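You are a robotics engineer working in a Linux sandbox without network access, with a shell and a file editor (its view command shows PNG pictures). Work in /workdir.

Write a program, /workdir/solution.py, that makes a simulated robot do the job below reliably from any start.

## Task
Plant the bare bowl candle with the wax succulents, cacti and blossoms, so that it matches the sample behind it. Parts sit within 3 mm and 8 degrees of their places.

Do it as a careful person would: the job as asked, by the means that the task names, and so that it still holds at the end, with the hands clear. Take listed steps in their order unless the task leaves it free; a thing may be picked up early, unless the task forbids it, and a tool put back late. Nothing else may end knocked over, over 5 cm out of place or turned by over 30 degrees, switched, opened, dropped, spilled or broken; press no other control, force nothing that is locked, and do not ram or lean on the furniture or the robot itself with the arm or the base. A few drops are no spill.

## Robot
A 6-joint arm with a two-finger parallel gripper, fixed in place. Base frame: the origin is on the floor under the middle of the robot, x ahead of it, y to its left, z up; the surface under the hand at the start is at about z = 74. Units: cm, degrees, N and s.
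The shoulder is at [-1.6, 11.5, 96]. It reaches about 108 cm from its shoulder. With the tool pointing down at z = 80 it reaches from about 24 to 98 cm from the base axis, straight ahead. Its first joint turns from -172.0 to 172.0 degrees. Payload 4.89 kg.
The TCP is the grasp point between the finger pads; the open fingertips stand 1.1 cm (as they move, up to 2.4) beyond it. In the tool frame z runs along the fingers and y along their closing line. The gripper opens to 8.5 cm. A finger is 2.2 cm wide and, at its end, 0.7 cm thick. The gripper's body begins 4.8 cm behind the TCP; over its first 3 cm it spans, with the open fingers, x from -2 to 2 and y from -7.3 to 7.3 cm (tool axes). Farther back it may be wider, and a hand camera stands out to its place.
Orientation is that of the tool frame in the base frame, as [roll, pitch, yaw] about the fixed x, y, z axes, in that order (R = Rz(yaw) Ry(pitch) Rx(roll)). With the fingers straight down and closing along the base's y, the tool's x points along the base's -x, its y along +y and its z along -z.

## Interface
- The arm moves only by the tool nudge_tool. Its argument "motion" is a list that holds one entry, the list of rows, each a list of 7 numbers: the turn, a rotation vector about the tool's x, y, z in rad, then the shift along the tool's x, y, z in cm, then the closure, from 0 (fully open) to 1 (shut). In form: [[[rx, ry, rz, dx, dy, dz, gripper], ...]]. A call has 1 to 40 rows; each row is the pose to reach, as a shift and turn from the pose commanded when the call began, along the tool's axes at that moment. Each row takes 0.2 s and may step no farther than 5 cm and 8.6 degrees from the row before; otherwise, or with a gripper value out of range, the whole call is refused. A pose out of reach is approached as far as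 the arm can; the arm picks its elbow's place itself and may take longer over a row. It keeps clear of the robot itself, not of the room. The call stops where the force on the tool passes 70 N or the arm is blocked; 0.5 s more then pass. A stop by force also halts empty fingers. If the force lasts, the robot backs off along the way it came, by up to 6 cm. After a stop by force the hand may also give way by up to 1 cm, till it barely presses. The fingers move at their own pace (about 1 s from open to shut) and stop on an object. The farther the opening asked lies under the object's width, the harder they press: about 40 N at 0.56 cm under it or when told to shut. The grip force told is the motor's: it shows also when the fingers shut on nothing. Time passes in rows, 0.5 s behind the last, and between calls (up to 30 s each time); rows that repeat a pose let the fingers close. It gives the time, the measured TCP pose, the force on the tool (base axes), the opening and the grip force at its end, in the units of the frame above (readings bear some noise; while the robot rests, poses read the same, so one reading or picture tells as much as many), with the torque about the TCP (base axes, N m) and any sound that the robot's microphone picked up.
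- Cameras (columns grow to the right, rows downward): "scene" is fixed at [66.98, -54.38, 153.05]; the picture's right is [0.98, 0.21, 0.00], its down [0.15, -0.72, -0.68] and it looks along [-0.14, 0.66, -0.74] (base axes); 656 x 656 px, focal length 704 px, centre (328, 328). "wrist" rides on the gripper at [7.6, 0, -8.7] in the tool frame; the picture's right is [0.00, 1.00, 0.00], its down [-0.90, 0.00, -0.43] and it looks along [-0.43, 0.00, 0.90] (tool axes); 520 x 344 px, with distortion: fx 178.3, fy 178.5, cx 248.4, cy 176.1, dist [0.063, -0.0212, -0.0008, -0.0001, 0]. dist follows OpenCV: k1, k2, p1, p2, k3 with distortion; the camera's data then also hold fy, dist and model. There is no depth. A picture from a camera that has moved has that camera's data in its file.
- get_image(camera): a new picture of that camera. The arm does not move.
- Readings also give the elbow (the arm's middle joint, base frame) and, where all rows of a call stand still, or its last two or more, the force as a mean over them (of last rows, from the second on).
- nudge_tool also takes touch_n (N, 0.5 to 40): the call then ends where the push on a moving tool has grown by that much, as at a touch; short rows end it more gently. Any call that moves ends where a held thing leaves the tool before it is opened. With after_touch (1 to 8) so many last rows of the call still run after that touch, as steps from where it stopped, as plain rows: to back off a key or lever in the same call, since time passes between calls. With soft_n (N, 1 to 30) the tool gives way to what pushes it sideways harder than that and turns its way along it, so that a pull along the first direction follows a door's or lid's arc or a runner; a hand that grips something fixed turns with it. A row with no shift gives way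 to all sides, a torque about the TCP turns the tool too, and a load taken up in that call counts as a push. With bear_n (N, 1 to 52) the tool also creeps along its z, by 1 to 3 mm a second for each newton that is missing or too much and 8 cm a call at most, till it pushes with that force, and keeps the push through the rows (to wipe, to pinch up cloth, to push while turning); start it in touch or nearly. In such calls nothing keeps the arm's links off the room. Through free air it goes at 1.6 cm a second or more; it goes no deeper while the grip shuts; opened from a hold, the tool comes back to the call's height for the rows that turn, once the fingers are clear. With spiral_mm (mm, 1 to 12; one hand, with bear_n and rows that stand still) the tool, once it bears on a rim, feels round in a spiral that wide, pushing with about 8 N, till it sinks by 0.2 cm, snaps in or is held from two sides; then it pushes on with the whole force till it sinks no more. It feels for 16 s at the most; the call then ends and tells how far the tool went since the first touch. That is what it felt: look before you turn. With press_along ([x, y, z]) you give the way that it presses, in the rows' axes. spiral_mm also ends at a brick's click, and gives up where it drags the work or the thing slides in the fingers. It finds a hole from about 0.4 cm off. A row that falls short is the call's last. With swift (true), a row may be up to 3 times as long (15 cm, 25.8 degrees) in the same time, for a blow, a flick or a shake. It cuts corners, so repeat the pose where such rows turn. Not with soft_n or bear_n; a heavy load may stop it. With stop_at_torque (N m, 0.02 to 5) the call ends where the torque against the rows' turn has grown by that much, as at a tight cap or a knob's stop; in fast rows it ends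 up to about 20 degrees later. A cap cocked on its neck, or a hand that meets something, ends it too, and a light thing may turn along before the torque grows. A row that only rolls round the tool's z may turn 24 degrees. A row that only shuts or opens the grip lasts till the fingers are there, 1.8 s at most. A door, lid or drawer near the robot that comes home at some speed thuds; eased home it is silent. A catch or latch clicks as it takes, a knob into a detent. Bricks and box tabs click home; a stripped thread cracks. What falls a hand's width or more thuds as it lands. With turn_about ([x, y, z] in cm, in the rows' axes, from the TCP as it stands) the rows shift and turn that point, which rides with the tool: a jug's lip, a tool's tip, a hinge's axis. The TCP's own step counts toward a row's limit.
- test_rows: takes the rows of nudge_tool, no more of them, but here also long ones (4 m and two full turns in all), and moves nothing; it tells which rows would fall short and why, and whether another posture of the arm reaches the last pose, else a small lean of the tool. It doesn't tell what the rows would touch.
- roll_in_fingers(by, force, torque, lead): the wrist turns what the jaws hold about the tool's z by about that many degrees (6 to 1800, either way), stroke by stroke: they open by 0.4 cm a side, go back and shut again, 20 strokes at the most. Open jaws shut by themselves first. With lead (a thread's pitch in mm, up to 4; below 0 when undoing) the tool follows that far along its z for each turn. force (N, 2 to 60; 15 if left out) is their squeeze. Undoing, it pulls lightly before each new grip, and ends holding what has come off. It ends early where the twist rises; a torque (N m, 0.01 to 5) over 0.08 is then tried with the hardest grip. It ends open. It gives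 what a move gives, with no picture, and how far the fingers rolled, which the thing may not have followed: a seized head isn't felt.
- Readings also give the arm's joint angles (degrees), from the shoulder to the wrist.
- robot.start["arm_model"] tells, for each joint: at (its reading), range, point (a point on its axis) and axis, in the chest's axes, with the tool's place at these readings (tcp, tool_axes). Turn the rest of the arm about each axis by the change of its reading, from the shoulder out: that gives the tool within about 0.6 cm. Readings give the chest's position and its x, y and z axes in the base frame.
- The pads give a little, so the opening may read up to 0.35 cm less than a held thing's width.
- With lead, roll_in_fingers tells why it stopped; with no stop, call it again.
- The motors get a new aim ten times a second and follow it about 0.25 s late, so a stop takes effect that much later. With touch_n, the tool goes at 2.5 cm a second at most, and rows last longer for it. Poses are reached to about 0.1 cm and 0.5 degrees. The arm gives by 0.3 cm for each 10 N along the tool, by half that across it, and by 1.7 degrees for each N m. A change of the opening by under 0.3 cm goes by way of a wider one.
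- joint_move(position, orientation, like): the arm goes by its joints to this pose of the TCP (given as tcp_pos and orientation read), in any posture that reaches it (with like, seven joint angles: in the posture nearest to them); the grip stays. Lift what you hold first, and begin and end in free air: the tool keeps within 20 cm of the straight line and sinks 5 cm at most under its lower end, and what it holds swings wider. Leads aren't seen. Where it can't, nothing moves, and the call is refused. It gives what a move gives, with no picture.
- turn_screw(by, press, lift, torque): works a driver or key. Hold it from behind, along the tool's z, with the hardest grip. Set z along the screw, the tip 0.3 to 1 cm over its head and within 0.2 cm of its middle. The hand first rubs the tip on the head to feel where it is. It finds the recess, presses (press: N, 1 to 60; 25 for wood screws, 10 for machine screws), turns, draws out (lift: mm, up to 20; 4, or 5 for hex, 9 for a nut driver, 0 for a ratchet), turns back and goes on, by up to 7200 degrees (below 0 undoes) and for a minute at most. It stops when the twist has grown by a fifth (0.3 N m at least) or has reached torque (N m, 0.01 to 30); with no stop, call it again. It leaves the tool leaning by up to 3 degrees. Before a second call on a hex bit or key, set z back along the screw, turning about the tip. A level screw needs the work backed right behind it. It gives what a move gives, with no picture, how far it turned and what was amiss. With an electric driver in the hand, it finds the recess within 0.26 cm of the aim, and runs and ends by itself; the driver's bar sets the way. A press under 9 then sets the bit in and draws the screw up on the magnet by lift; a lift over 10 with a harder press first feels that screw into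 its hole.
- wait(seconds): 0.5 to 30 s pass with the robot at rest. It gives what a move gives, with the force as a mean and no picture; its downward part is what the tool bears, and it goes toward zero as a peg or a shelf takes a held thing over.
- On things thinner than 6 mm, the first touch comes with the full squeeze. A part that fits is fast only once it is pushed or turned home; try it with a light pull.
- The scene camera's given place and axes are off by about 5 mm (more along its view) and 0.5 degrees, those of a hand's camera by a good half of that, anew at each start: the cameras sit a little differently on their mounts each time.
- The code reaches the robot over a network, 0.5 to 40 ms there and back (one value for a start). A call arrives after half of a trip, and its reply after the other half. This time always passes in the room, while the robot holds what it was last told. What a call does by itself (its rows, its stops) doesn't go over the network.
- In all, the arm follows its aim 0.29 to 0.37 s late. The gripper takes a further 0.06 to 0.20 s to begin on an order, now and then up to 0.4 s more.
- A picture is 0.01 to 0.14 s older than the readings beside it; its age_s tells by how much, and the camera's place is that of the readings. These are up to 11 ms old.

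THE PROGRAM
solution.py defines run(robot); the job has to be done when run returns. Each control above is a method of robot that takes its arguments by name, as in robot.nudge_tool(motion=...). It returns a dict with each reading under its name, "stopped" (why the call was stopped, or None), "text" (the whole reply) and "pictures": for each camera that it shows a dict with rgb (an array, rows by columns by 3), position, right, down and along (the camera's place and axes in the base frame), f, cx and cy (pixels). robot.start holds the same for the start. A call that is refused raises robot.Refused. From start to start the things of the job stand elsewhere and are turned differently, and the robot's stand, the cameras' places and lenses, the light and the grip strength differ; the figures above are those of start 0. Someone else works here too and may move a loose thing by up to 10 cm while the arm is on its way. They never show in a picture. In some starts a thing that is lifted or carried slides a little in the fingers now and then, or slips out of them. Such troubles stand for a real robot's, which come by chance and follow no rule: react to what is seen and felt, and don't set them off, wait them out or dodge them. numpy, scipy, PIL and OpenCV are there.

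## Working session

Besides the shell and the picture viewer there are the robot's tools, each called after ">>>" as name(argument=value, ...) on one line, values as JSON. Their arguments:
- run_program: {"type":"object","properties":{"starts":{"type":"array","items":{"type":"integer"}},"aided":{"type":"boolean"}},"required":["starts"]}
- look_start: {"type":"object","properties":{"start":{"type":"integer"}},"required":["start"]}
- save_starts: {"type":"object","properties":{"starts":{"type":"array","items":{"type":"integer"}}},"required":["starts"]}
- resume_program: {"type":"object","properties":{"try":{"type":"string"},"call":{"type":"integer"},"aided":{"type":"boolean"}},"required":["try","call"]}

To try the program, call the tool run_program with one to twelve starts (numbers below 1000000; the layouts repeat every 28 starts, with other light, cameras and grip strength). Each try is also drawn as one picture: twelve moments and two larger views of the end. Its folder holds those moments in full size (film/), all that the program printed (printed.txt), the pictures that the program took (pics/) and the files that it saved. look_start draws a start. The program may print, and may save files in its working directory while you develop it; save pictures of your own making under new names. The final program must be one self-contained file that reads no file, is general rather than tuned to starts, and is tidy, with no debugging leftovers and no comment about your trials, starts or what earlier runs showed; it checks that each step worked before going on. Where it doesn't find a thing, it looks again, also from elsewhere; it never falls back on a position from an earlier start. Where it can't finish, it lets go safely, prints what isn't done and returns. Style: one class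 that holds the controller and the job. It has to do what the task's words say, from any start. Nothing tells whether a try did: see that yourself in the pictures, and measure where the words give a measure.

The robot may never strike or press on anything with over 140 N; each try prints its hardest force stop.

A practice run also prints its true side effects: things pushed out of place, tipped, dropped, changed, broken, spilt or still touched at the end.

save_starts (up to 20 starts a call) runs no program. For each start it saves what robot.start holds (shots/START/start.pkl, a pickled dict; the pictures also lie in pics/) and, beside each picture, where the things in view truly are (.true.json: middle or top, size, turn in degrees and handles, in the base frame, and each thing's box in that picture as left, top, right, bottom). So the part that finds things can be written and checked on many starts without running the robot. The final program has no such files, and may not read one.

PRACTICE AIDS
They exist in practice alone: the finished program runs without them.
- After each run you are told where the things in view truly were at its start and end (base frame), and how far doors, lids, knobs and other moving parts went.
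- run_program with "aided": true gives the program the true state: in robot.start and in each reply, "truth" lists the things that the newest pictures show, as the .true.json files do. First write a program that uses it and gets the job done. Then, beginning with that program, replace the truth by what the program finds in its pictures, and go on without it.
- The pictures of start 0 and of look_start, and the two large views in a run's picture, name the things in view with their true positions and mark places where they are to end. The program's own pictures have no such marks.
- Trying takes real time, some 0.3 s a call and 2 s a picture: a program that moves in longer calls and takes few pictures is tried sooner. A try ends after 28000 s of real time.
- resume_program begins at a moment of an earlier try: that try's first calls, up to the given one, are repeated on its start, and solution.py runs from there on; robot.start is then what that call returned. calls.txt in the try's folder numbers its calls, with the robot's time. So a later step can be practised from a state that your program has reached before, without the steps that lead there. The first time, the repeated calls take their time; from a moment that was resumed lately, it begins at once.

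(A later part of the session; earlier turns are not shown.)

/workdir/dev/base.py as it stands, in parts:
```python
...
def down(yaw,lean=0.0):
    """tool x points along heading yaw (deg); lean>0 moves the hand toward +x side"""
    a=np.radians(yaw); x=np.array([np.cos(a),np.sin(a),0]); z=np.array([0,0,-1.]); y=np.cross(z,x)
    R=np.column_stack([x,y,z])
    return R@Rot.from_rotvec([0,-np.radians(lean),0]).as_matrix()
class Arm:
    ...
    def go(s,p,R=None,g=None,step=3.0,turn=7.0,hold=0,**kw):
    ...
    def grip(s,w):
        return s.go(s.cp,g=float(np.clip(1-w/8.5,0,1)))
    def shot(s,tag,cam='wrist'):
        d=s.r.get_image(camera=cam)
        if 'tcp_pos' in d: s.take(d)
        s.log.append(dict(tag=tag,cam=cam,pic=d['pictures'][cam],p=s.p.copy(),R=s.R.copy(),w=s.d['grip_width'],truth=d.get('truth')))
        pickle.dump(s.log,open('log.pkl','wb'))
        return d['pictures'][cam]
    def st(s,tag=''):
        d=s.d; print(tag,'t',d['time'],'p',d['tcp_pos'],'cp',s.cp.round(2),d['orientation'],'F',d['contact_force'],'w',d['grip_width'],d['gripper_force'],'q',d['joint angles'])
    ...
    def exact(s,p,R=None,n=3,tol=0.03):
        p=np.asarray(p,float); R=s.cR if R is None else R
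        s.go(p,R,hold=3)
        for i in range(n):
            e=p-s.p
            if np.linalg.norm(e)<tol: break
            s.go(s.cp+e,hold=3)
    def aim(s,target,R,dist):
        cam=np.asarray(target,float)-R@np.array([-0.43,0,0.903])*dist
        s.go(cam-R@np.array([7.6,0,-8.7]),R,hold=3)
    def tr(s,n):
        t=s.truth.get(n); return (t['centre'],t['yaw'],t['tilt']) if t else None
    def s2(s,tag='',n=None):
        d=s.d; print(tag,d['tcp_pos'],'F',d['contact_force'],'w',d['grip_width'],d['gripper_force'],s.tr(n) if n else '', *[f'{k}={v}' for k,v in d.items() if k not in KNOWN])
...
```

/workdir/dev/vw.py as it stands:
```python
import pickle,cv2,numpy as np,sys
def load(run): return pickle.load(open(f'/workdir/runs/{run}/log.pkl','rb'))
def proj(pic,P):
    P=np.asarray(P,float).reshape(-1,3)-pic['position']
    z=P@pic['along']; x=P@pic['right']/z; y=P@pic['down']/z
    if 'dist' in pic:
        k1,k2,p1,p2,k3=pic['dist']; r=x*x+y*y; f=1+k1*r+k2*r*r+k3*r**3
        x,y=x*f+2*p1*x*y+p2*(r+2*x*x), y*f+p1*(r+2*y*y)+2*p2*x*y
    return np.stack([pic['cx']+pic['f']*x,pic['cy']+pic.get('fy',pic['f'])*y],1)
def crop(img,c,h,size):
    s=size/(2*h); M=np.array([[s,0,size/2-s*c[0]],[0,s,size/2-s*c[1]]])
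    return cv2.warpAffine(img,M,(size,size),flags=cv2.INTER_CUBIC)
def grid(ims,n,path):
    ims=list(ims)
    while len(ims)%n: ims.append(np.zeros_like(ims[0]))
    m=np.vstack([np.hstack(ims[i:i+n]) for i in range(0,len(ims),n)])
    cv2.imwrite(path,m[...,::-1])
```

```bash
cd /workdir; grep -v '^$' runs/006_start0/printed.txt | cut -c1-250
```

```text
pre [63.32, -13.01, 79.54] F [-0.4, -0.6, 0.2] w 5.05 0.1 ([63.3, -13.0, 77.1], -90.0, 0) mean force=[-0.05, 0.14, -0.08]
w4.0 [63.31, -12.99, 79.43] F [0.0, 0.3, 0.3] w 4.04 0.1 ([63.3, -13.0, 77.1], -90.0, 0) mean force=[0.12, 0.1, 0.05]
w3.7 [63.31, -12.99, 79.43] F [0.6, 0.5, 0.3] w 3.71 0.0 ([63.3, -13.0, 77.1], -90.0, 0) mean force=[-0.23, -0.09, 0.03]
w3.5 [63.32, -12.99, 79.43] F [1.0, -0.2, -1.2] w 3.56 0.6 ([63.3, -13.0, 77.1], -90.0, 0) mean force=[0.05, -0.12, -0.19]
lift1 [63.29, -12.98, 80.5] F [0.3, -0.1, -0.8] w 3.56 0.8 ([63.3, -13.0, 78.1], -90.0, 0) mean force=[-0.36, -0.37, -0.45]
held [63.2, -12.91, 87.9] F [-0.7, 0.3, -0.4] w 3.56 1.4 ([63.2, -12.9, 85.5], -90.0, 0)
above [56.62, 1.38, 83.79] F [-0.6, -0.5, -0.8] w 3.56 1.4 ([56.6, 1.4, 81.4], -90.0, 0) mean force=[-0.17, -0.16, -0.08]
dn [56.61, 1.37, 83.45] F [-0.4, -0.3, -0.1] w 3.56 0.9 ([56.6, 1.4, 81.1], -90.0, 0) mean force=[-0.39, -0.06, -0.26]
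dn [56.63, 1.37, 83.23] F [0.4, -0.3, 0.6] w 3.56 1.6 ([56.6, 1.4, 80.9], -90.0, 0) mean force=[-0.04, 0.18, 0.23]
dn [56.61, 1.48, 82.85] F [0.4, -0.3, 0.4] w 3.56 1.2 ([56.6, 1.5, 80.6], -90.0, 2) mean force=[0.38, 0.16, 0.05]
dn [56.63, 1.45, 82.56] F [0.3, 0.4, 0.1] w 3.56 1.2 ([56.6, 1.5, 80.3], -90.0, 2) mean force=[0.01, -0.14, 0.02]
dn [56.66, 1.39, 82.29] F [-0.1, 0.9, 0.8] w 3.56 1.6 ([56.7, 1.4, 80.0], -90.0, 3) mean force=[0.0, 1.02, -0.02]
dn [56.61, 1.42, 82.02] F [1.6, 0.6, 0.6] w 3.56 1.4 ([56.7, 1.4, 79.8], -89.0, 1) mean force=[1.2, 0.92, 0.83]
dn [56.61, 1.42, 81.73] F [0.5, 0.6, 1.6] w 3.63 1.3 ([56.7, 1.4, 79.8], -89.0, 0) mean force=[-0.04, 0.33, 1.77]
dn [56.66, 1.43, 81.59] F [-3.2, 0.0, 5.2] w 3.63 1.8 ([56.7, 1.4, 79.8], -89.0, 0) mean force=[-2.88, 0.02, 5.58]
dn [56.67, 1.42, 81.59] F [-5.9, -0.1, 14.7] w 3.63 1.7 ([56.7, 1.4, 79.8], -89.0, 0) mean force=[-6.13, 0.09, 13.92]
pull [56.65, 1.42, 81.67] F [-0.2, 0.4, 0.8] w 3.63 1.6 ([56.7, 1.4, 79.9], -89.0, 0) mean force=[0.1, -0.27, 0.08]
pull [56.64, 1.42, 81.98] F [0.1, -0.4, -0.1] w 3.63 0.9 ([56.7, 1.4, 80.2], -89.0, 0) mean force=[-0.25, 0.12, 0.2]
  stopped: stopped in row 6: the force on the tool changed by as much as was asked; the commanded pose now lies on the row's line, as far along as the tool got
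push [56.64, 1.44, 81.61] F [0.2, -0.5, 0.0] w 3.63 0.7 ([56.7, 1.4, 79.8], -89.0, 0) stopped in row 6=the force on the tool changed by as much as was asked; the commanded pose now lies on the row's line, as far along as the tool got
done [56.5, 1.56, 85.89] F [-0.8, 0.1, 0.2] w 5.05 0.0 ([56.7, 1.4, 79.8], -89.0, 0)
pre [63.25, -22.0, 79.41] F [0.4, -0.2, -0.5] w 5.05 0.0 ([63.3, -22.0, 77.0], -90.0, 0) mean force=[-0.09, 0.03, 0.06]
w4.0 [63.25, -22.0, 79.41] F [0.7, -0.3, -0.7] w 4.02 0.1 ([63.3, -22.0, 77.0], -90.0, 0) mean force=[0.06, 0.26, 0.04]
w3.7 [63.25, -22.0, 79.41] F [-0.2, 0.6, -0.5] w 3.76 0.1 ([63.3, -22.0, 77.0], -90.0, 0) mean force=[-0.17, 0.27, 0.06]
w3.3000000000000003 [63.25, -22.0, 79.41] F [0.5, -0.5, -0.2] w 3.56 12.7 ([63.3, -22.0, 77.0], -90.0, 0) mean force=[-0.12, -0.22, 0.14]
lift1 [63.24, -21.99, 80.41] F [0.4, 0.7, -0.5] w 3.56 13.1 ([63.3, -22.0, 78.0], -90.0, 0) mean force=[0.03, -0.12, 0.36]
held [63.32, -21.95, 88.04] F [-0.5, -0.6, -0.1] w 3.56 12.8 ([63.4, -22.0, 85.6], -90.0, 0)
above [65.44, -2.23, 83.76] F [0.2, 0.4, 0.4] w 3.56 13.4 ([65.5, -2.2, 81.4], -90.0, 0) mean force=[-0.01, 0.1, 0.04]
dn [65.38, -2.22, 83.51] F [-0.4, -0.1, 0.6] w 3.56 12.6 ([65.4, -2.2, 81.1], -90.0, 0) mean force=[-0.01, -0.36, 0.14]
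dn [65.38, -2.24, 83.2] F [-0.1, 0.3, 0.4] w 3.56 12.3 ([65.4, -2.2, 80.8], -90.0, 0) mean force=[0.07, 0.34, 0.61]
dn [65.36, -2.18, 83.15] F [-1.5, 1.6, 6.4] w 3.56 12.8 ([65.4, -2.2, 80.8], -90.0, 0) mean force=[-1.23, 1.64, 6.03]
dn [65.35, -2.14, 82.62] F [-0.6, 1.8, -0.4] w 3.56 12.6 ([65.4, -2.1, 80.2], -90.0, 1) mean force=[-1.03, 1.13, 2.73]
dn [65.37, -2.16, 82.38] F [-2.9, 3.0, 1.2] w 3.56 12.8 ([65.4, -2.1, 80.0], -90.0, 3) mean force=[-2.91, 2.46, 1.36]
dn [65.37, -2.15, 82.14] F [-0.9, 0.4, 1.5] w 3.56 12.7 ([65.4, -2.1, 79.8], -90.0, 3) mean force=[-1.34, 0.9, 1.04]
dn [65.34, -2.15, 82.09] F [-2.7, 1.1, 9.5] w 3.56 12.6 ([65.4, -2.1, 79.7], -90.0, 0) mean force=[-3.0, 1.28, 8.82]
dn [65.38, -2.15, 81.97] F [-3.5, 1.6, 14.6] w 3.56 13.9 ([65.4, -2.1, 79.7], -90.0, 0) mean force=[-3.4, 1.1, 13.48]
dn [65.42, -2.15, 81.6] F [-2.6, 0.7, 11.0] w 3.59 12.4 ([65.4, -2.1, 79.7], -90.0, 0) mean force=[-1.54, 1.25, 12.68]
pull [65.42, -2.14, 81.71] F [-0.3, 0.5, -1.5] w 3.59 12.5 ([65.4, -2.1, 79.8], -90.0, 0) mean force=[-0.26, -0.19, 0.0]
pull [65.42, -2.14, 81.98] F [0.2, 0.2, -0.6] w 3.59 12.7 ([65.4, -2.1, 80.1], -90.0, 0) mean force=[-0.4, 0.12, -0.17]
  stopped: stopped in row 6: the force on the tool changed by as much as was asked; the commanded pose now lies on the row's line, as far along as the tool got
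push [65.34, -2.14, 81.61] F [0.9, 0.1, 0.1] w 3.59 12.6 ([65.3, -2.1, 79.7], -90.0, 0) stopped in row 6=the force on the tool changed by as much as was asked; the commanded pose now lies on the row's line, as far along as the tool got
done [65.36, -2.2, 85.97] F [-1.1, 0.1, 0.5] w 5.03 0.1 ([65.3, -2.1, 79.7], -90.0, 0)
pre [63.29, 20.94, 79.39] F [0.0, -0.3, 0.2] w 5.03 0.1 ([63.3, 21.0, 77.0], -90.0, 0) mean force=[0.01, 0.01, 0.13]
w4.0 [63.17, 20.93, 79.38] F [0.6, -0.8, 0.2] w 4.02 0.0 ([63.3, 21.0, 77.0], -90.0, 0) mean force=[-0.17, 0.0, 0.01]
w3.7 [63.17, 20.93, 79.38] F [0.6, 0.0, 0.3] w 3.77 0.0 ([63.3, 21.0, 77.0], -90.0, 0) mean force=[-0.1, 0.05, 0.05]
w3.04 [63.17, 20.94, 79.4] F [-0.1, 0.2, 0.2] w 3.56 24.3 ([63.3, 20.9, 77.1], -90.0, 1) mean force=[-0.2, -0.06, -0.02]
lift1 [63.18, 21.03, 80.43] F [-0.5, -1.0, -0.6] w 3.56 24.0 ([63.3, 21.0, 78.1], -90.0, 1) mean force=[-0.07, -0.09, 0.11]
held [63.2, 21.1, 88.12] F [-0.3, 0.5, -0.2] w 3.56 23.7 ([63.3, 21.1, 85.7], -90.0, 1)
above [60.58, 10.0, 83.73] F [-0.3, 0.6, 0.4] w 3.56 23.9 ([60.7, 10.0, 81.4], -90.0, 1) mean force=[-0.05, -0.05, 0.09]
dn [60.58, 9.99, 83.42] F [0.2, -0.2, 0.3] w 3.56 23.4 ([60.7, 10.0, 81.1], -90.0, 1) mean force=[-0.04, -0.02, -0.12]
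dn [60.6, 9.99, 83.39] F [-2.5, -0.4, 5.4] w 3.56 24.2 ([60.7, 10.0, 81.0], -90.0, 1) mean force=[-1.59, 0.2, 6.76]
dn [60.63, 9.99, 83.38] F [-2.5, 0.9, 14.1] w 3.56 24.2 ([60.8, 10.0, 81.0], -90.0, 1) mean force=[-3.05, 0.12, 13.88]
dn [60.78, 9.98, 83.33] F [-1.6, -0.3, 19.8] w 3.56 24.0 ([60.9, 10.0, 81.0], -90.0, 4) mean force=[-1.84, 0.56, 19.75]
  stopped: stopped in row 2: it sank and bears again, or is held from two sides; the commanded pose is now the measured one
spiral [60.26, 10.06, 82.04] F [-0.2, -0.5, 2.2] w 3.56 24.1 ([60.3, 10.1, 79.7], -90.0, 0) mean force=[-0.98, 0.16, 7.54] the tool went since the first touch=[-0.45, 0.07, -1.31] stopped in row 2=it sank and bears again, or is held from two sides; t
[-3.4, 23.7, 0.0, 112.8, 135.4, 90.4, -3.4]
elbow: [23.05, 0.05, 134.63]
joints allow a turn about the tool's z of: [170.0, -170.0]
the tool went since the first touch: [-0.45, 0.07, -1.31]
chest position: [-0.0, 0.0, 96.0]
chest axes: [[1.0, 0.0, 0.0], [0.0, 1.0, 0.0], [0.0, 0.0, 1.0]]
stopped in row 2: it sank and bears again, or is held from two sides; the commanded pose is now the measured one
pull [60.29, 10.1, 82.62] F [-0.9, 0.4, 0.2] w 3.56 23.7 ([60.4, 10.1, 80.3], -90.0, 0) mean force=[-2.09, -0.13, -0.39]
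pull [60.26, 10.09, 82.99] F [-0.4, 0.3, 1.4] w 3.56 23.6 ([60.4, 10.1, 80.7], -90.0, 0) mean force=[-0.4, 0.05, -0.22]
  stopped: stopped in row 8: the force on the tool changed by as much as was asked; the commanded pose now lies on the row's line, as far along as the tool got
push [60.28, 10.12, 82.06] F [0.4, -0.3, 0.1] w 3.56 23.8 ([60.4, 10.1, 79.7], -90.0, 0) stopped in row 8=the force on the tool changed by as much as was asked; the commanded pose now lies on the row's line, as far along as the tool got
done [60.26, 10.05, 85.94] F [-0.1, -0.4, 0.4] w 5.05 0.1 ([60.4, 10.1, 79.7], -90.0, 0)
pre [55.22, 20.94, 79.36] F [0.9, 1.1, 0.7] w 5.05 0.0 ([55.3, 21.0, 77.0], -90.0, 0) mean force=[-0.24, -0.02, 0.34]
w4.0 [55.32, 20.97, 79.36] F [0.5, -0.2, 0.3] w 4.04 0.1 ([55.3, 21.0, 77.0], -90.0, 0) mean force=[-0.19, -0.04, -0.01]
w3.7 [55.32, 20.97, 79.36] F [-0.3, -0.2, -0.4] w 3.73 0.1 ([55.3, 21.0, 77.0], -90.0, 0) mean force=[-0.11, 0.05, 0.16]
w2.6 [55.31, 20.97, 79.37] F [-0.2, 0.4, -0.1] w 3.55 39.3 ([55.3, 21.0, 77.0], -90.0, 1) mean force=[0.01, 0.12, 0.02]
lift1 [55.26, 21.06, 80.3] F [1.4, -1.1, -0.7] w 3.55 39.1 ([55.3, 21.0, 78.0], -90.0, 1) mean force=[1.0, -0.24, -0.18]
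held [55.23, 21.08, 88.05] F [-0.6, 0.9, -0.7] w 3.55 39.1 ([55.3, 21.1, 85.7], -90.0, 1)
above [68.86, 6.4, 83.83] F [0.6, 0.2, -0.1] w 3.55 39.2 ([68.9, 6.4, 81.5], -90.0, 1) mean force=[0.23, -0.02, -0.27]
dn [68.87, 6.43, 83.54] F [-0.1, 0.5, 0.6] w 3.55 39.3 ([68.9, 6.4, 81.2], -90.0, 1) mean force=[0.09, 0.01, -0.2]
dn [68.88, 6.43, 83.24] F [-0.2, 0.5, 0.8] w 3.55 39.0 ([68.9, 6.4, 80.9], -90.0, 1) mean force=[0.13, -0.15, -0.25]
dn [68.94, 6.43, 82.87] F [1.1, 3.5, -0.5] w 3.55 38.8 ([68.9, 6.4, 80.5], -90.0, 1) mean force=[-0.11, 2.54, 3.69]
dn [68.9, 6.45, 82.63] F [1.3, 3.5, 0.8] w 3.55 38.9 ([68.9, 6.4, 80.3], -90.0, 1) mean force=[0.92, 3.01, 1.03]
dn [68.89, 6.47, 82.4] F [1.3, 1.1, 1.3] w 3.55 39.1 ([68.9, 6.4, 80.1], -90.0, 1) mean force=[2.51, 1.22, 0.89]
dn [68.89, 6.44, 82.07] F [1.9, 3.4, 1.6] w 3.55 39.4 ([68.9, 6.4, 79.7], -90.0, 1) mean force=[2.3, 2.99, 1.4]
dn [68.89, 6.44, 82.06] F [1.3, 3.3, 6.7] w 3.55 39.6 ([68.9, 6.4, 79.7], -90.0, 1) mean force=[1.24, 3.51, 6.25]
dn [68.9, 6.44, 82.05] F [-1.7, 3.7, 15.2] w 3.55 38.9 ([68.9, 6.4, 79.7], -90.0, 1) mean force=[-1.58, 4.04, 15.4]
pull [68.92, 6.43, 82.06] F [-1.1, 1.4, 3.9] w 3.55 39.1 ([68.9, 6.4, 79.7], -90.0, 1) mean force=[-0.97, 2.74, 3.77]
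pull [68.92, 6.44, 82.25] F [-0.1, 0.5, -1.0] w 3.55 39.7 ([68.9, 6.4, 79.9], -90.0, 1) mean force=[-0.02, 0.75, -0.31]
  stopped: stopped in row 5: the force on the tool changed by as much as was asked; the commanded pose now lies on the row's line, as far along as the tool got
push [68.9, 6.46, 82.08] F [0.4, -0.6, -0.4] w 3.55 38.9 ([68.9, 6.4, 79.7], -90.0, 1) stopped in row 5=the force on the tool changed by as much as was asked; the commanded pose now lies on the row's line, as far along as the tool got
done [68.94, 6.36, 85.89] F [-0.8, -0.2, 0.4] w 4.99 0.2 ([68.9, 6.4, 79.7], -90.0, 0)
```

```bash
cd /workdir
cat dev/base.py > solution.py; cat >> solution.py <<'E'
def run(robot):
    import sys; sys.stdout=open('out.txt','w')
    a=Arm(robot)
    B=np.array([62.76,3.91]); H=lambda k: B+6.6*np.array([np.cos(np.radians(22.5+45*k)),np.sin(np.radians(22.5+45*k))])
    a.go([60,0,95]); a.shot('o')
    a.go([50,-22,92],down(180,20))
    a.aim([55.3,-22,76.5],down(230,42),17); a.st(); a.shot('side blossom')
    a.go([*a.cp[:2],92]); a.go([60,-25,92],down(270,20)); a.aim([63.3,-22,77],down(270,42),17); a.st(); a.shot('side teal')
    a.go([*a.cp[:2],92]); a.go([45,0,92],down(260,20)); a.aim([47.2,4.9,77],down(260,42),18); a.st(); a.shot('side ball')
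    a.go([*a.cp[:2],94]); a.go([70,33,94],down(120,20)); a.aim([79.6,28.9,79],down(120,42),19); a.st(); a.shot('side col')
    a.go([*a.cp[:2],94]); a.go([70,20,94],down(180))
    for n,h,z,w,dz in [('pink wax ball cactus',H(7),78.3,3.7,3.65),('green wax column cactus',B,81.3,3.0,3.65)]:
        c=np.array(a.truth[n]['centre'])-[0.04,0.05,0]
        a.go([*a.cp[:2],92]); a.go([c[0],c[1],92],g=1-5.5/8.5); a.exact([c[0],c[1],z]); a.shot('pre'); a.s2('pre',n)
        for ww in (w+.3,w-0.4):
            a.grip(ww); a.go(a.cp,hold=2); a.s2(f'w{ww}',n)
        a.go(a.cp+[0,0,1],step=0.5,hold=2); a.s2('lift1',n)
        a.go([*a.cp[:2],92]); a.shot('held'); a.s2('held',n)
        a.go([*h,92]); a.exact([*h,z+dz+1.9]); a.s2('above',n)
        a.go(a.cp-[0,0,2.3],step=0.2,touch_n=5); a.s2('push',n)
        if a.p[2]>z+dz+0.5:
            o=a.go(a.cp,hold=1,bear_n=10,spiral_mm=5); a.s2('spiral',n)
        a.grip(5); a.go([*a.cp[:2],92]); a.shot('done'); a.s2('done',n)
    for n,m,off in [('white wax blossom','pink wax ball cactus',0.0),('pink wax blossom','green wax column cactus',0.15)]:
        c=np.array(a.truth[n]['centre'])-[0.04,0.05,0]
        a.go([*a.cp[:2],92]); a.go([c[0],c[1],92],g=1-4/8.5); a.exact([c[0],c[1],78.5]); a.shot('pre'); a.s2('pre',n)
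        for ww in (2.9,2.6,2.3):
            a.grip(ww); a.go(a.cp,hold=2); a.s2(f'w{ww}',n)
        a.go(a.cp+[0,0,1],step=0.5,hold=2); a.s2('lift1',n)
        a.go([*a.cp[:2],92]); a.shot('held'); a.s2('held',n)
        t=a.truth[m]; h=np.array(t['centre'][:2])-(np.array(a.truth[n]['centre'][:2])-a.p[:2])+[off,0]; top=t['foot_top_z'][1]
        a.go([*h,92]); a.exact([*h,top+2.2+0.4]); a.s2('above',n); a.shot('above')
        for i in range(13):
            a.go(a.cp-[0,0,0.2],hold=2); a.s2('dn',n); print('      ',a.tr(m))
            if abs(a.d['contact_force'][2])>6: break
        a.shot('down')
        a.grip(4); a.go([*a.cp[:2],92]); a.shot('done'); a.s2('done',n)
    sys.stdout.flush()
E
```

```text
(no output)
```

>>> run_program(starts=[0], aided=true)

```text
start 0: the program ran to its end; ended at 189 s after 138 calls; force stops 0; side effects: none; picture: runs/007_start0/film.png
truly, at the start (base frame, cm): green wax succulent middle [63.3, -13.0, 77.1], turned -90.0 degrees; purple wax succulent middle [63.3, 21.0, 77.0], turned -90.0 degrees; teal wax succulent middle [63.3, -22.0, 77.0], turned -90.0 degrees; pink wax ball cactus middle [47.2, 4.9, 77.0], turned -30.0 degrees; yellow wax succulent middle [55.3, 21.0, 77.0], turned -90.0 degrees; orange wax ball cactus middle [43.5, -20.6, 75.6], turned -35.0 degrees; red wax succulent middle [67.0, 24.5, 76.7], turned -22.0 degrees; blue wax succulent middle [53.1, -11.1, 76.2], turned 13.0 degrees; green wax column cactus middle [79.6, 28.9, 78.6], turned -75.0 degrees; pink wax blossom middle [71.3, 21.0, 76.7], turned -90.0 degrees; white wax blossom middle [55.3, -22.0, 76.7], turned -90.0 degrees
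truly, at the end (base frame, cm): green wax succulent middle [63.3, -13.0, 77.1], turned -90.0 degrees; purple wax succulent middle [63.3, 21.0, 77.0], turned -90.0 degrees; teal wax succulent middle [63.3, -22.0, 77.0], turned -90.0 degrees; pink wax ball cactus middle [68.9, 1.5, 81.0], turned -30.0 degrees; yellow wax succulent middle [55.3, 21.0, 77.0], turned -90.0 degrees; orange wax ball cactus middle [43.5, -20.6, 75.6], turned -35.0 degrees; red wax succulent middle [67.0, 24.5, 76.7], turned -22.0 degrees; blue wax succulent middle [53.1, -11.1, 76.2], turned 13.0 degrees; green wax column cactus middle [62.8, 4.0, 82.6], turned -76.0 degrees; pink wax blossom middle [62.8, 4.0, 85.9], turned -90.0 degrees; white wax blossom middle [68.9, 1.5, 82.7], turned -90.0 degrees; bare bowl candle middle [62.8, 4.0, 77.3], turned -90.0 degrees; bowl candle board middle [62.3, 4.0, 75.4], turned -90.0 degrees; sample bowl candle middle [88.3, 11.8, 81.7], turned -93.0 degrees
```

```bash
cd /workdir; cut -c1-150 runs/007_start0/out.txt | sed 's/mean force.*//' | paste -sd' ' | sed 's/ \(dn\|pre\|w[0-9]\|lift1\|held\|above\|push\|done\|spiral\| t \)/\n\1/g'
cat > /tmp/a.py <<'E'
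import sys; sys.path.insert(0,'/workdir/dev')
from vw import *
L=load('007_start0')
ims=[crop(l['pic']['rgb'],(248,176),60,330) for l in L if l['tag'].startswith('side')]
ims+=[crop(l['pic']['rgb'],(248,200),60,330) for l in L if l['tag'] in('held','above','down')]
grid(ims,4,'/tmp/b.png')
E
python3 /tmp/a.py
```

```text
 t 9.0 p [52.62, -25.12, 81.68] cp [ 52.58 -25.24  81.64] [-179.9, 41.8, -130.1] F [0.4, -0.2, 0.3] w 8.53 0.0 q [-60.9, 24.9, 0.0, 119.4, 126.8, 51.4
 t 14.6 p [63.32, -26.3, 82.03] cp [ 63.3  -26.23  82.14] [179.9, 42.0, -90.0] F [-0.6, 0.4, -0.4] w 8.53 0.1 q [-47.4, 43.1, 0.0, 80.2, 89.6, 63.1, -
 t 21.0 p [46.32, -0.24, 82.52] cp [46.3  -0.18 82.52] [180.0, 41.9, -100.1] F [-0.3, 0.1, 0.6] w 8.53 0.0 q [-42.5, 11.0, 0.0, 135.9, 121.2, 55.7, -1
 t 29.4 p [76.73, 34.21, 84.79] cp [76.56 34.17 84.9 ] [179.9, 42.0, 119.9] F [1.3, 0.5, -0.1] w 8.53 0.0 q [27.8, 52.7, 0.0, 66.9, 121.5, 131.9, 87.1
pre [47.15, 4.86, 78.25] F [0.6, 0.7, 0.1] w 5.51 0.0 ([47.2, 4.9, 77.0], -30.0, 0) 
w4.0 [47.15, 4.86, 78.25] F [-0.2, 0.4, -0.6] w 4.06 0.0 ([47.2, 4.9, 77.0], -30.0, 0) 
w3.3000000000000003 [47.15, 4.86, 78.26] F [0.3, -0.6, -0.8] w 3.67 21.0 ([47.2, 4.8, 77.0], -30.0, 1) 
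lift1 [47.24, 4.89, 79.22] F [-0.4, -0.3, -0.3] w 3.67 21.0 ([47.3, 4.9, 78.0], -30.0, 1) 
held [47.14, 5.05, 91.95] F [-0.5, 0.3, 0.0] w 3.67 21.2 ([47.2, 5.0, 90.7], -30.0, 1)
above [68.88, 1.38, 83.86] F [0.7, 0.7, -0.2] w 3.67 20.9 ([68.9, 1.4, 82.6], -30.0, 1)    stopped: stopped in row 11: the force on the tool changed by as much as was asked; the commanded pose now lies on the row's line, as far along as th
push [68.77, 1.44, 82.26] F [0.5, -0.1, -0.2] w 3.67 21.3 ([68.8, 1.4, 81.0], -30.0, 1) stopped in row 11=the force on the tool changed by as much as 
done [68.76, 1.67, 91.91] F [-0.8, -0.8, 0.2] w 5.08 0.1 ([68.8, 1.5, 81.0], -30.0, 0)
pre [79.57, 28.83, 81.32] F [-0.2, 0.7, -1.0] w 5.49 0.1 ([79.6, 28.9, 78.6], -75.0, 0) 
w3.3 [79.56, 28.83, 81.32] F [-0.4, -0.3, 0.5] w 3.27 0.1 ([79.6, 28.9, 78.6], -75.0, 0) 
w2.6 [79.56, 28.83, 81.33] F [-0.5, -0.2, 1.0] w 2.93 19.0 ([79.6, 28.8, 78.6], -76.0, 1) 
lift1 [79.56, 28.73, 82.31] F [0.2, 0.1, -0.3] w 2.93 19.0 ([79.6, 28.7, 79.6], -76.0, 1) 
held [79.76, 28.69, 91.87] F [0.5, -0.5, -0.4] w 2.93 18.7 ([79.8, 28.7, 89.2], -76.0, 1)
above [62.77, 3.91, 86.88] F [1.2, -0.8, -0.3] w 2.93 19.0 ([62.8, 3.9, 84.1], -75.0, 1)    stopped: stopped in row 10: the force on the tool changed by as much as was asked; the commanded pose now lies on the row's line, as far along as th
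push [62.69, 3.96, 85.32] F [0.8, 0.0, 0.3] w 2.93 18.5 ([62.7, 4.0, 82.6], -75.0, 1) stopped in row 10=the force on the tool changed by as much as wa
done [62.67, 3.84, 92.05] F [-0.2, 0.2, 0.4] w 5.03 0.1 ([62.7, 4.0, 82.6], -76.0, 0)
pre [55.29, -21.96, 78.5] F [0.4, -0.3, 0.2] w 4.02 0.0 ([55.3, -22.0, 76.7], -90.0, 0) 
w2.9 [55.29, -21.96, 78.5] F [-0.4, 0.1, -0.2] w 2.97 0.1 ([55.3, -22.0, 76.7], -90.0, 0) 
w2.6 [55.29, -21.96, 78.5] F [-0.5, -0.8, 0.9] w 2.6 0.0 ([55.3, -22.0, 76.7], -90.0, 0) 
w2.3 [55.29, -21.96, 78.5] F [-0.5, 0.6, -0.4] w 2.55 9.7 ([55.3, -22.0, 76.8], -90.0, 0) 
lift1 [55.28, -21.97, 79.49] F [0.3, 0.2, -0.4] w 2.55 10.5 ([55.3, -22.0, 77.8], -90.0, 0) 
held [55.25, -22.0, 91.86] F [0.1, 0.6, 0.1] w 2.55 10.1 ([55.3, -22.0, 90.1], -90.0, 0)
above [68.84, 1.44, 86.47] F [-0.3, 0.3, 0.0] w 2.55 10.8 ([68.9, 1.4, 84.7], -90.0, 0) 
dn [68.86, 1.44, 86.29] F [0.3, 0.7, 0.7] w 2.55 10.6 ([68.9, 1.4, 84.5], -90.0, 0)         ([68.8, 1.5, 81.0], -30.0, 0)
dn [68.82, 1.45, 86.16] F [0.1, 0.0, 0.1] w 2.55 10.6 ([68.9, 1.4, 84.4], -90.0, 0)         ([68.8, 1.5, 81.0], -30.0, 0)
dn [68.84, 1.45, 85.87] F [0.2, 0.0, 0.0] w 2.55 10.7 ([68.9, 1.4, 84.1], -90.0, 0)         ([68.8, 1.5, 81.0], -30.0, 0)
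dn [68.86, 1.44, 85.73] F [0.1, 0.7, -0.3] w 2.55 10.2 ([68.9, 1.4, 84.0], -90.0, 0)         ([68.8, 1.5, 81.0], -30.0, 0)
dn [68.84, 1.47, 85.52] F [-0.8, 0.2, -0.6] w 2.55 10.4 ([68.9, 1.4, 83.8], -90.0, 0)         ([68.8, 1.5, 81.0], -30.0, 0)
dn [68.84, 1.45, 85.3] F [0.3, -0.3, 0.2] w 2.55 10.5 ([68.9, 1.5, 83.6], -90.0, 0)         ([68.8, 1.5, 81.0], -30.0, 0)
dn [68.83, 1.45, 85.11] F [-0.7, -0.6, 0.4] w 2.55 10.4 ([68.9, 1.4, 83.4], -90.0, 0)         ([68.8, 1.5, 81.0], -30.0, 0)
dn [68.82, 1.55, 84.91] F [-0.3, 0.4, 0.5] w 2.55 10.4 ([68.8, 1.6, 83.2], -90.0, 0)         ([68.8, 1.5, 81.0], -30.0, 0)
dn [68.83, 1.46, 84.7] F [0.3, 0.2, -0.3] w 2.55 10.4 ([68.9, 1.5, 83.0], -90.0, 0)         ([68.8, 1.5, 81.0], -30.0, 0)
dn [68.83, 1.53, 84.53] F [0.2, -0.5, -0.1] w 2.55 10.6 ([68.8, 1.5, 82.8], -90.0, 0)         ([68.8, 1.5, 81.0], -30.0, 0)
dn [68.84, 1.53, 84.5] F [-0.8, -0.3, 4.0] w 2.55 10.1 ([68.9, 1.5, 82.7], -90.0, 0)         ([68.9, 1.5, 81.0], -30.0, 0)
dn [68.86, 1.52, 84.49] F [-1.9, -0.1, 7.3] w 2.55 9.9 ([68.9, 1.5, 82.7], -90.0, 0)         ([68.9, 1.5, 81.0], -30.0, 0)
done [68.62, 1.56, 91.93] F [0.2, -0.1, -0.6] w 3.97 0.0 ([68.9, 1.5, 82.7], -90.0, 0)
pre [71.27, 20.89, 78.48] F [-0.7, 0.3, 0.2] w 3.97 0.0 ([71.3, 21.0, 76.7], -90.0, 0) 
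w2.9 [71.27, 20.89, 78.48] F [-0.4, 0.2, 0.1] w 2.9 0.0 ([71.3, 21.0, 76.7], -90.0, 0) 
w2.6 [71.27, 20.89, 78.48] F [-0.5, -0.4, 0.0] w 2.58 0.0 ([71.3, 20.9, 76.7], -90.0, 0) 
w2.3 [71.27, 20.9, 78.49] F [0.4, -0.2, -0.1] w 2.58 13.8 ([71.3, 20.9, 76.8], -90.0, 0) 
lift1 [71.29, 20.81, 79.43] F [-0.5, 0.4, 0.0] w 2.58 14.4 ([71.3, 20.8, 77.7], -90.0, 0) 
held [71.43, 20.96, 92.01] F [-0.2, 0.7, 0.1] w 2.58 14.1 ([71.5, 20.9, 90.3], -90.0, 0)
above [62.82, 4.01, 89.84] F [-0.3, -0.5, -0.4] w 2.58 14.1 ([62.8, 4.0, 88.1], -90.0, 0) 
dn [62.82, 4.04, 89.64] F [0.9, 0.2, -0.5] w 2.58 14.6 ([62.8, 4.0, 87.9], -90.0, 0)         ([62.7, 4.0, 82.6], -76.0, 0)
dn [62.8, 4.0, 89.35] F [0.6, 0.3, -0.6] w 2.58 13.8 ([62.8, 4.0, 87.6], -90.0, 0)         ([62.7, 4.0, 82.6], -76.0, 0)
dn [62.8, 4.01, 89.24] F [0.2, -0.4, 0.6] w 2.58 13.8 ([62.8, 4.0, 87.5], -90.0, 0)         ([62.7, 4.0, 82.6], -76.0, 0)
dn [62.8, 4.02, 89.07] F [0.7, 0.9, 0.3] w 2.58 14.5 ([62.8, 4.0, 87.3], -90.0, 0)         ([62.7, 4.0, 82.6], -76.0, 0)
dn [62.77, 4.08, 88.75] F [-0.4, 0.2, 0.6] w 2.58 14.0 ([62.8, 4.1, 87.0], -90.0, 0)         ([62.8, 4.0, 82.6], -75.0, 0)
dn [62.78, 4.09, 88.66] F [-0.4, -0.4, -0.2] w 2.58 13.9 ([62.8, 4.1, 86.9], -90.0, 0)         ([62.8, 4.0, 82.6], -75.0, 0)
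dn [62.79, 4.07, 88.44] F [0.8, 0.2, 0.2] w 2.58 14.7 ([62.8, 4.1, 86.7], -90.0, 0)         ([62.8, 4.0, 82.6], -75.0, 0)
dn [62.77, 4.09, 88.22] F [-0.1, -0.1, -0.6] w 2.58 14.2 ([62.8, 4.1, 86.5], -90.0, 0)         ([62.8, 4.0, 82.6], -75.0, 0)
dn [62.77, 4.06, 88.05] F [0.1, -0.3, -0.9] w 2.58 13.9 ([62.8, 4.1, 86.3], -90.0, 0)         ([62.8, 4.0, 82.6], -75.0, 0)
dn [62.75, 4.07, 87.85] F [-0.3, 0.5, -0.2] w 2.58 13.9 ([62.8, 4.1, 86.1], -90.0, 0)         ([62.8, 4.0, 82.6], -75.0, 0)
dn [62.8, 4.07, 87.67] F [-0.4, -0.4, 0.9] w 2.58 13.9 ([62.8, 4.1, 85.9], -90.0, 0)         ([62.8, 4.0, 82.6], -75.0, 0)
dn [62.81, 4.07, 87.67] F [-1.2, 0.3, 4.6] w 2.58 14.1 ([62.8, 4.1, 85.9], -90.0, 0)         ([62.8, 4.0, 82.6], -75.0, 0)
dn [62.86, 4.05, 87.59] F [-2.2, -0.4, 8.7] w 2.58 14.0 ([62.9, 4.0, 86.0], -90.0, 1)         ([62.8, 4.0, 82.6], -76.0, 1)
done [62.73, 4.03, 91.98] F [0.2, 0.0, -0.1] w 4.09 0.0 ([62.8, 4.0, 85.9], -90.0, 0)
```

View /tmp/b.png

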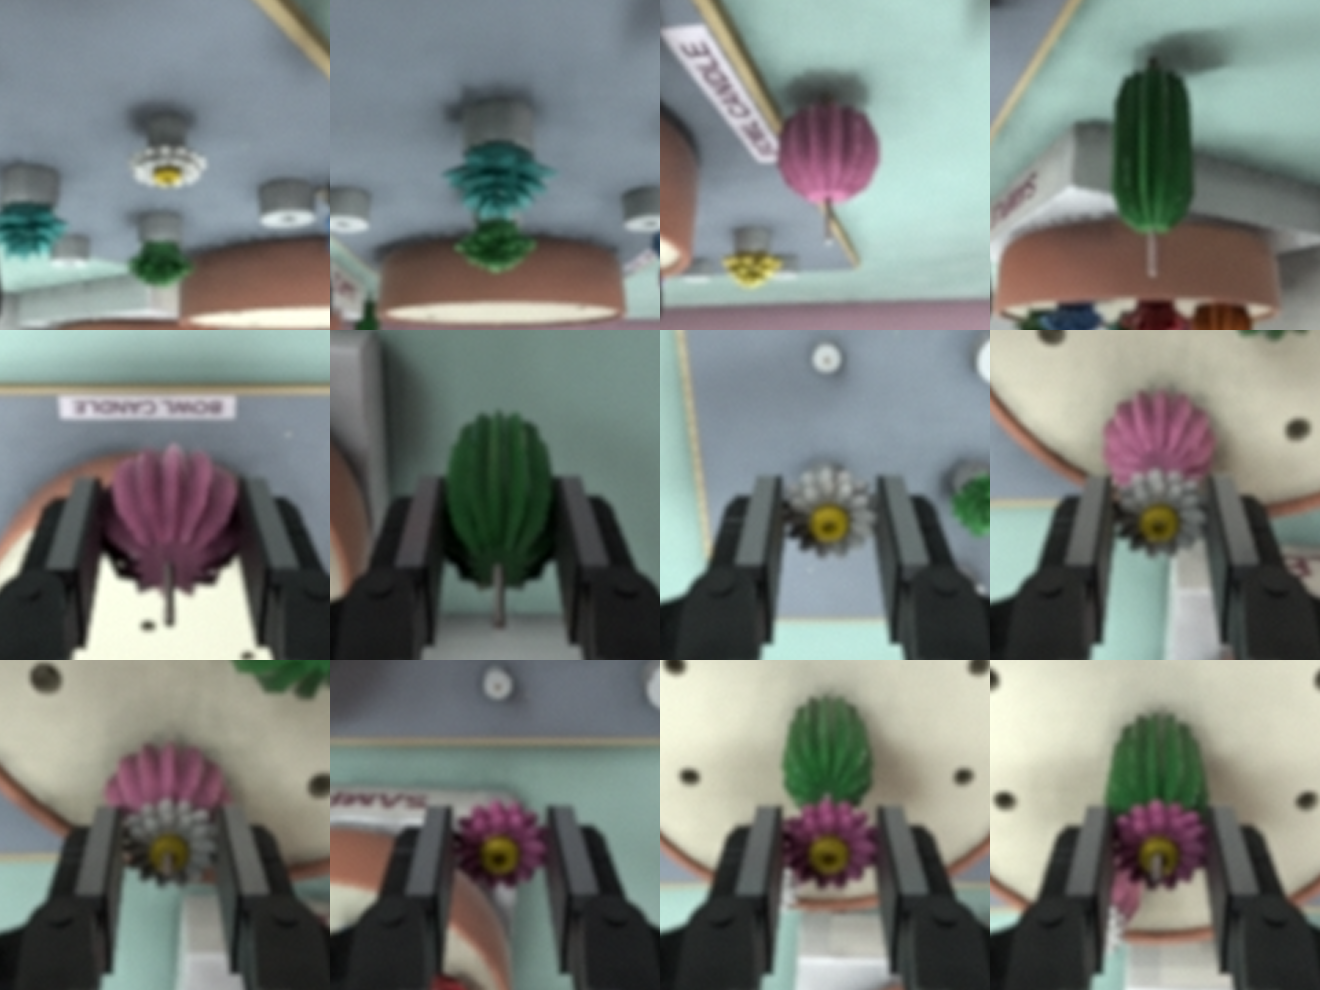

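```bash
cd /workdir
cat > /tmp/a.py <<'E'
import sys; sys.path.insert(0,'/workdir/dev')
from vw import *
from scipy.spatial.transform import Rotation as Rot
ims=[]
for s in (9,6,4,10):
    d=pickle.load(open(f'/workdir/shots/{s}/start.pkl','rb')); pic=d['pictures']['scene']
    p=np.array(d['tcp_pos']); R=Rot.from_euler('xyz',d['orientation'],degrees=True).as_matrix()
    c=proj(pic,p+R@[0,0,-8])[0]; h=115; S=690; k=S/(2*h)
    im=crop(pic['rgb'],c,h,S); im=(255*(im/255.)**0.6).astype(np.uint8)
    def P(q): return tuple(((proj(pic,p+R@np.array(q,float))[0]-c)*k+S/2).astype(int).tolist())
    for z in range(0,-22,-2):
        for x in range(-10,12,2):
            cv2.circle(im,P([x,0,z]),2,(255,255,0) if (x%10 and z%10) else (255,0,0),-1)
    cv2.circle(im,P([7.6,0,-8.7]),5,(0,255,0),1)
    for y in (-4.25,4.25): cv2.circle(im,P([0,y,1.1]),4,(0,255,255),1)
    ims.append(im)
grid(ims,2,'/tmp/b.png')
E
python3 /tmp/a.py
```

```text
(no output)
```

View /tmp/b.png

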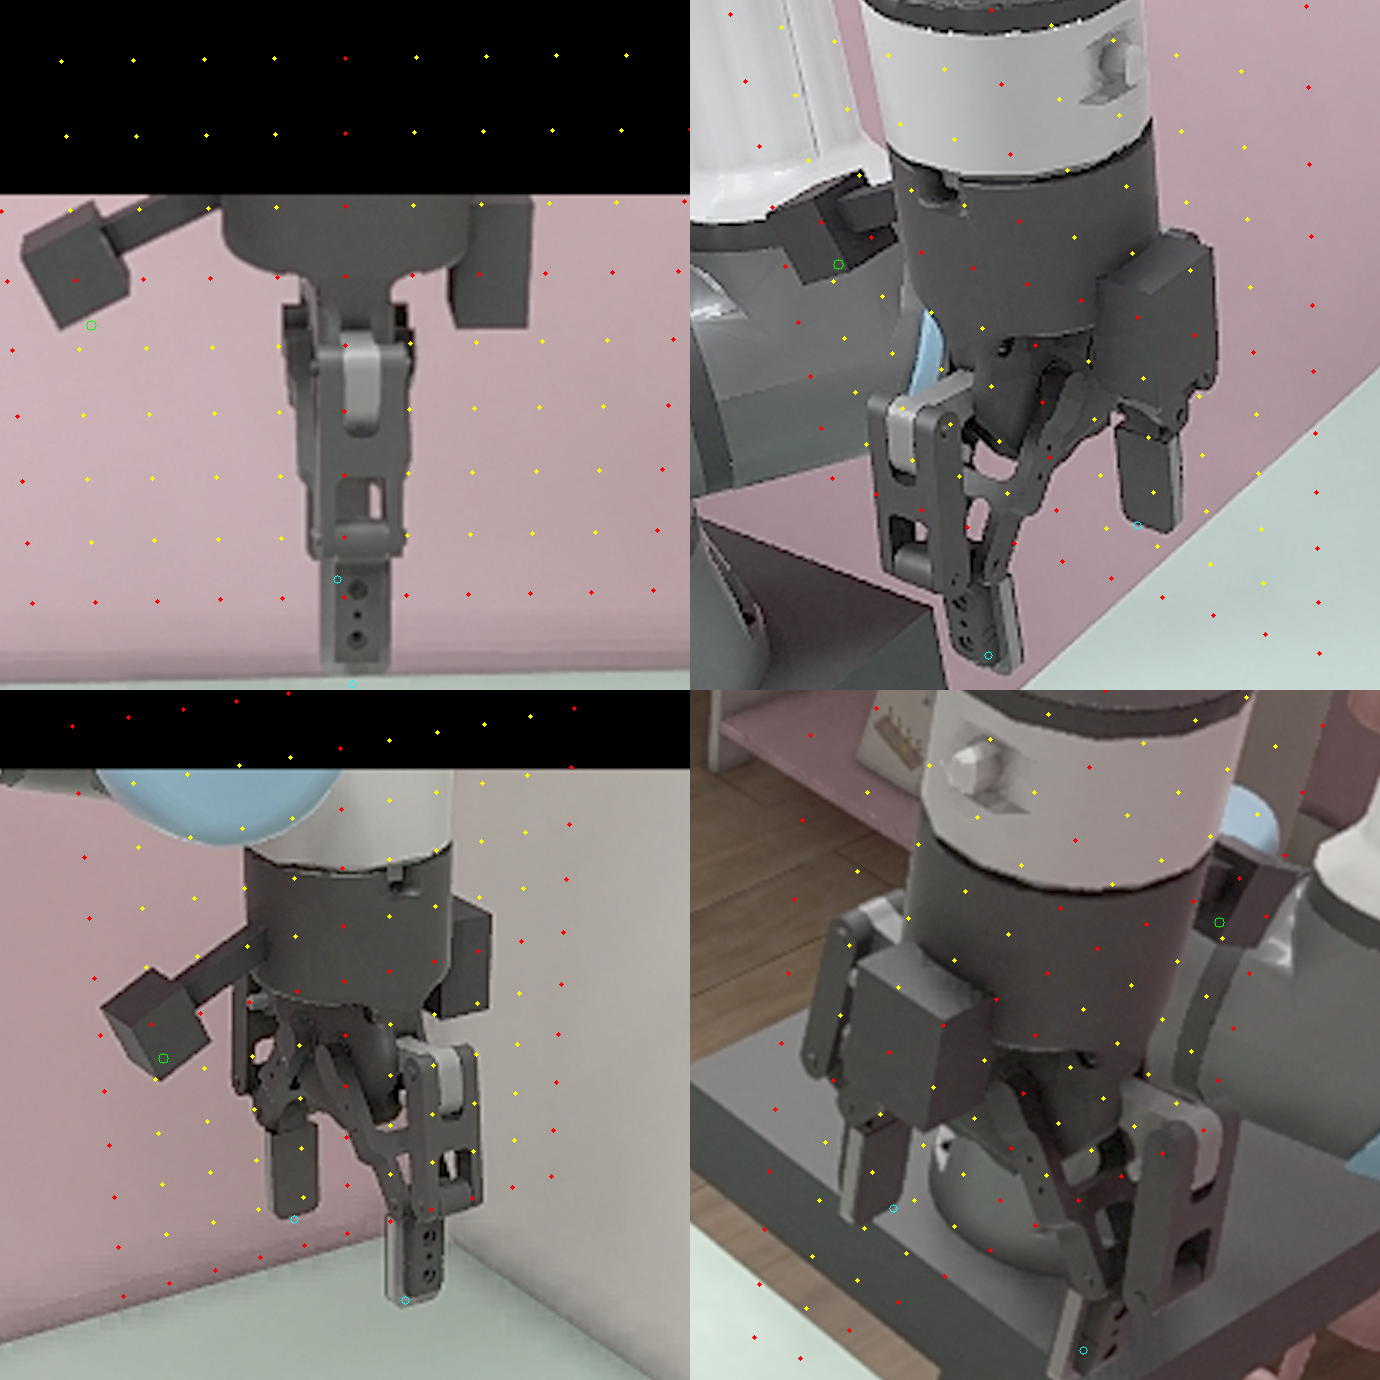

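```bash
cd /workdir
cat > /tmp/a.py <<'E'
import sys; sys.path.insert(0,'/workdir/dev')
from vw import *
ims=[cv2.resize(pickle.load(open(f'/workdir/shots/{s}/start.pkl','rb'))['pictures']['scene']['rgb'],(440,440),interpolation=cv2.INTER_AREA) for s in range(12,28)]
grid(ims,4,'/tmp/b.png')
E
python3 /tmp/a.py
```

```text
(no output)
```

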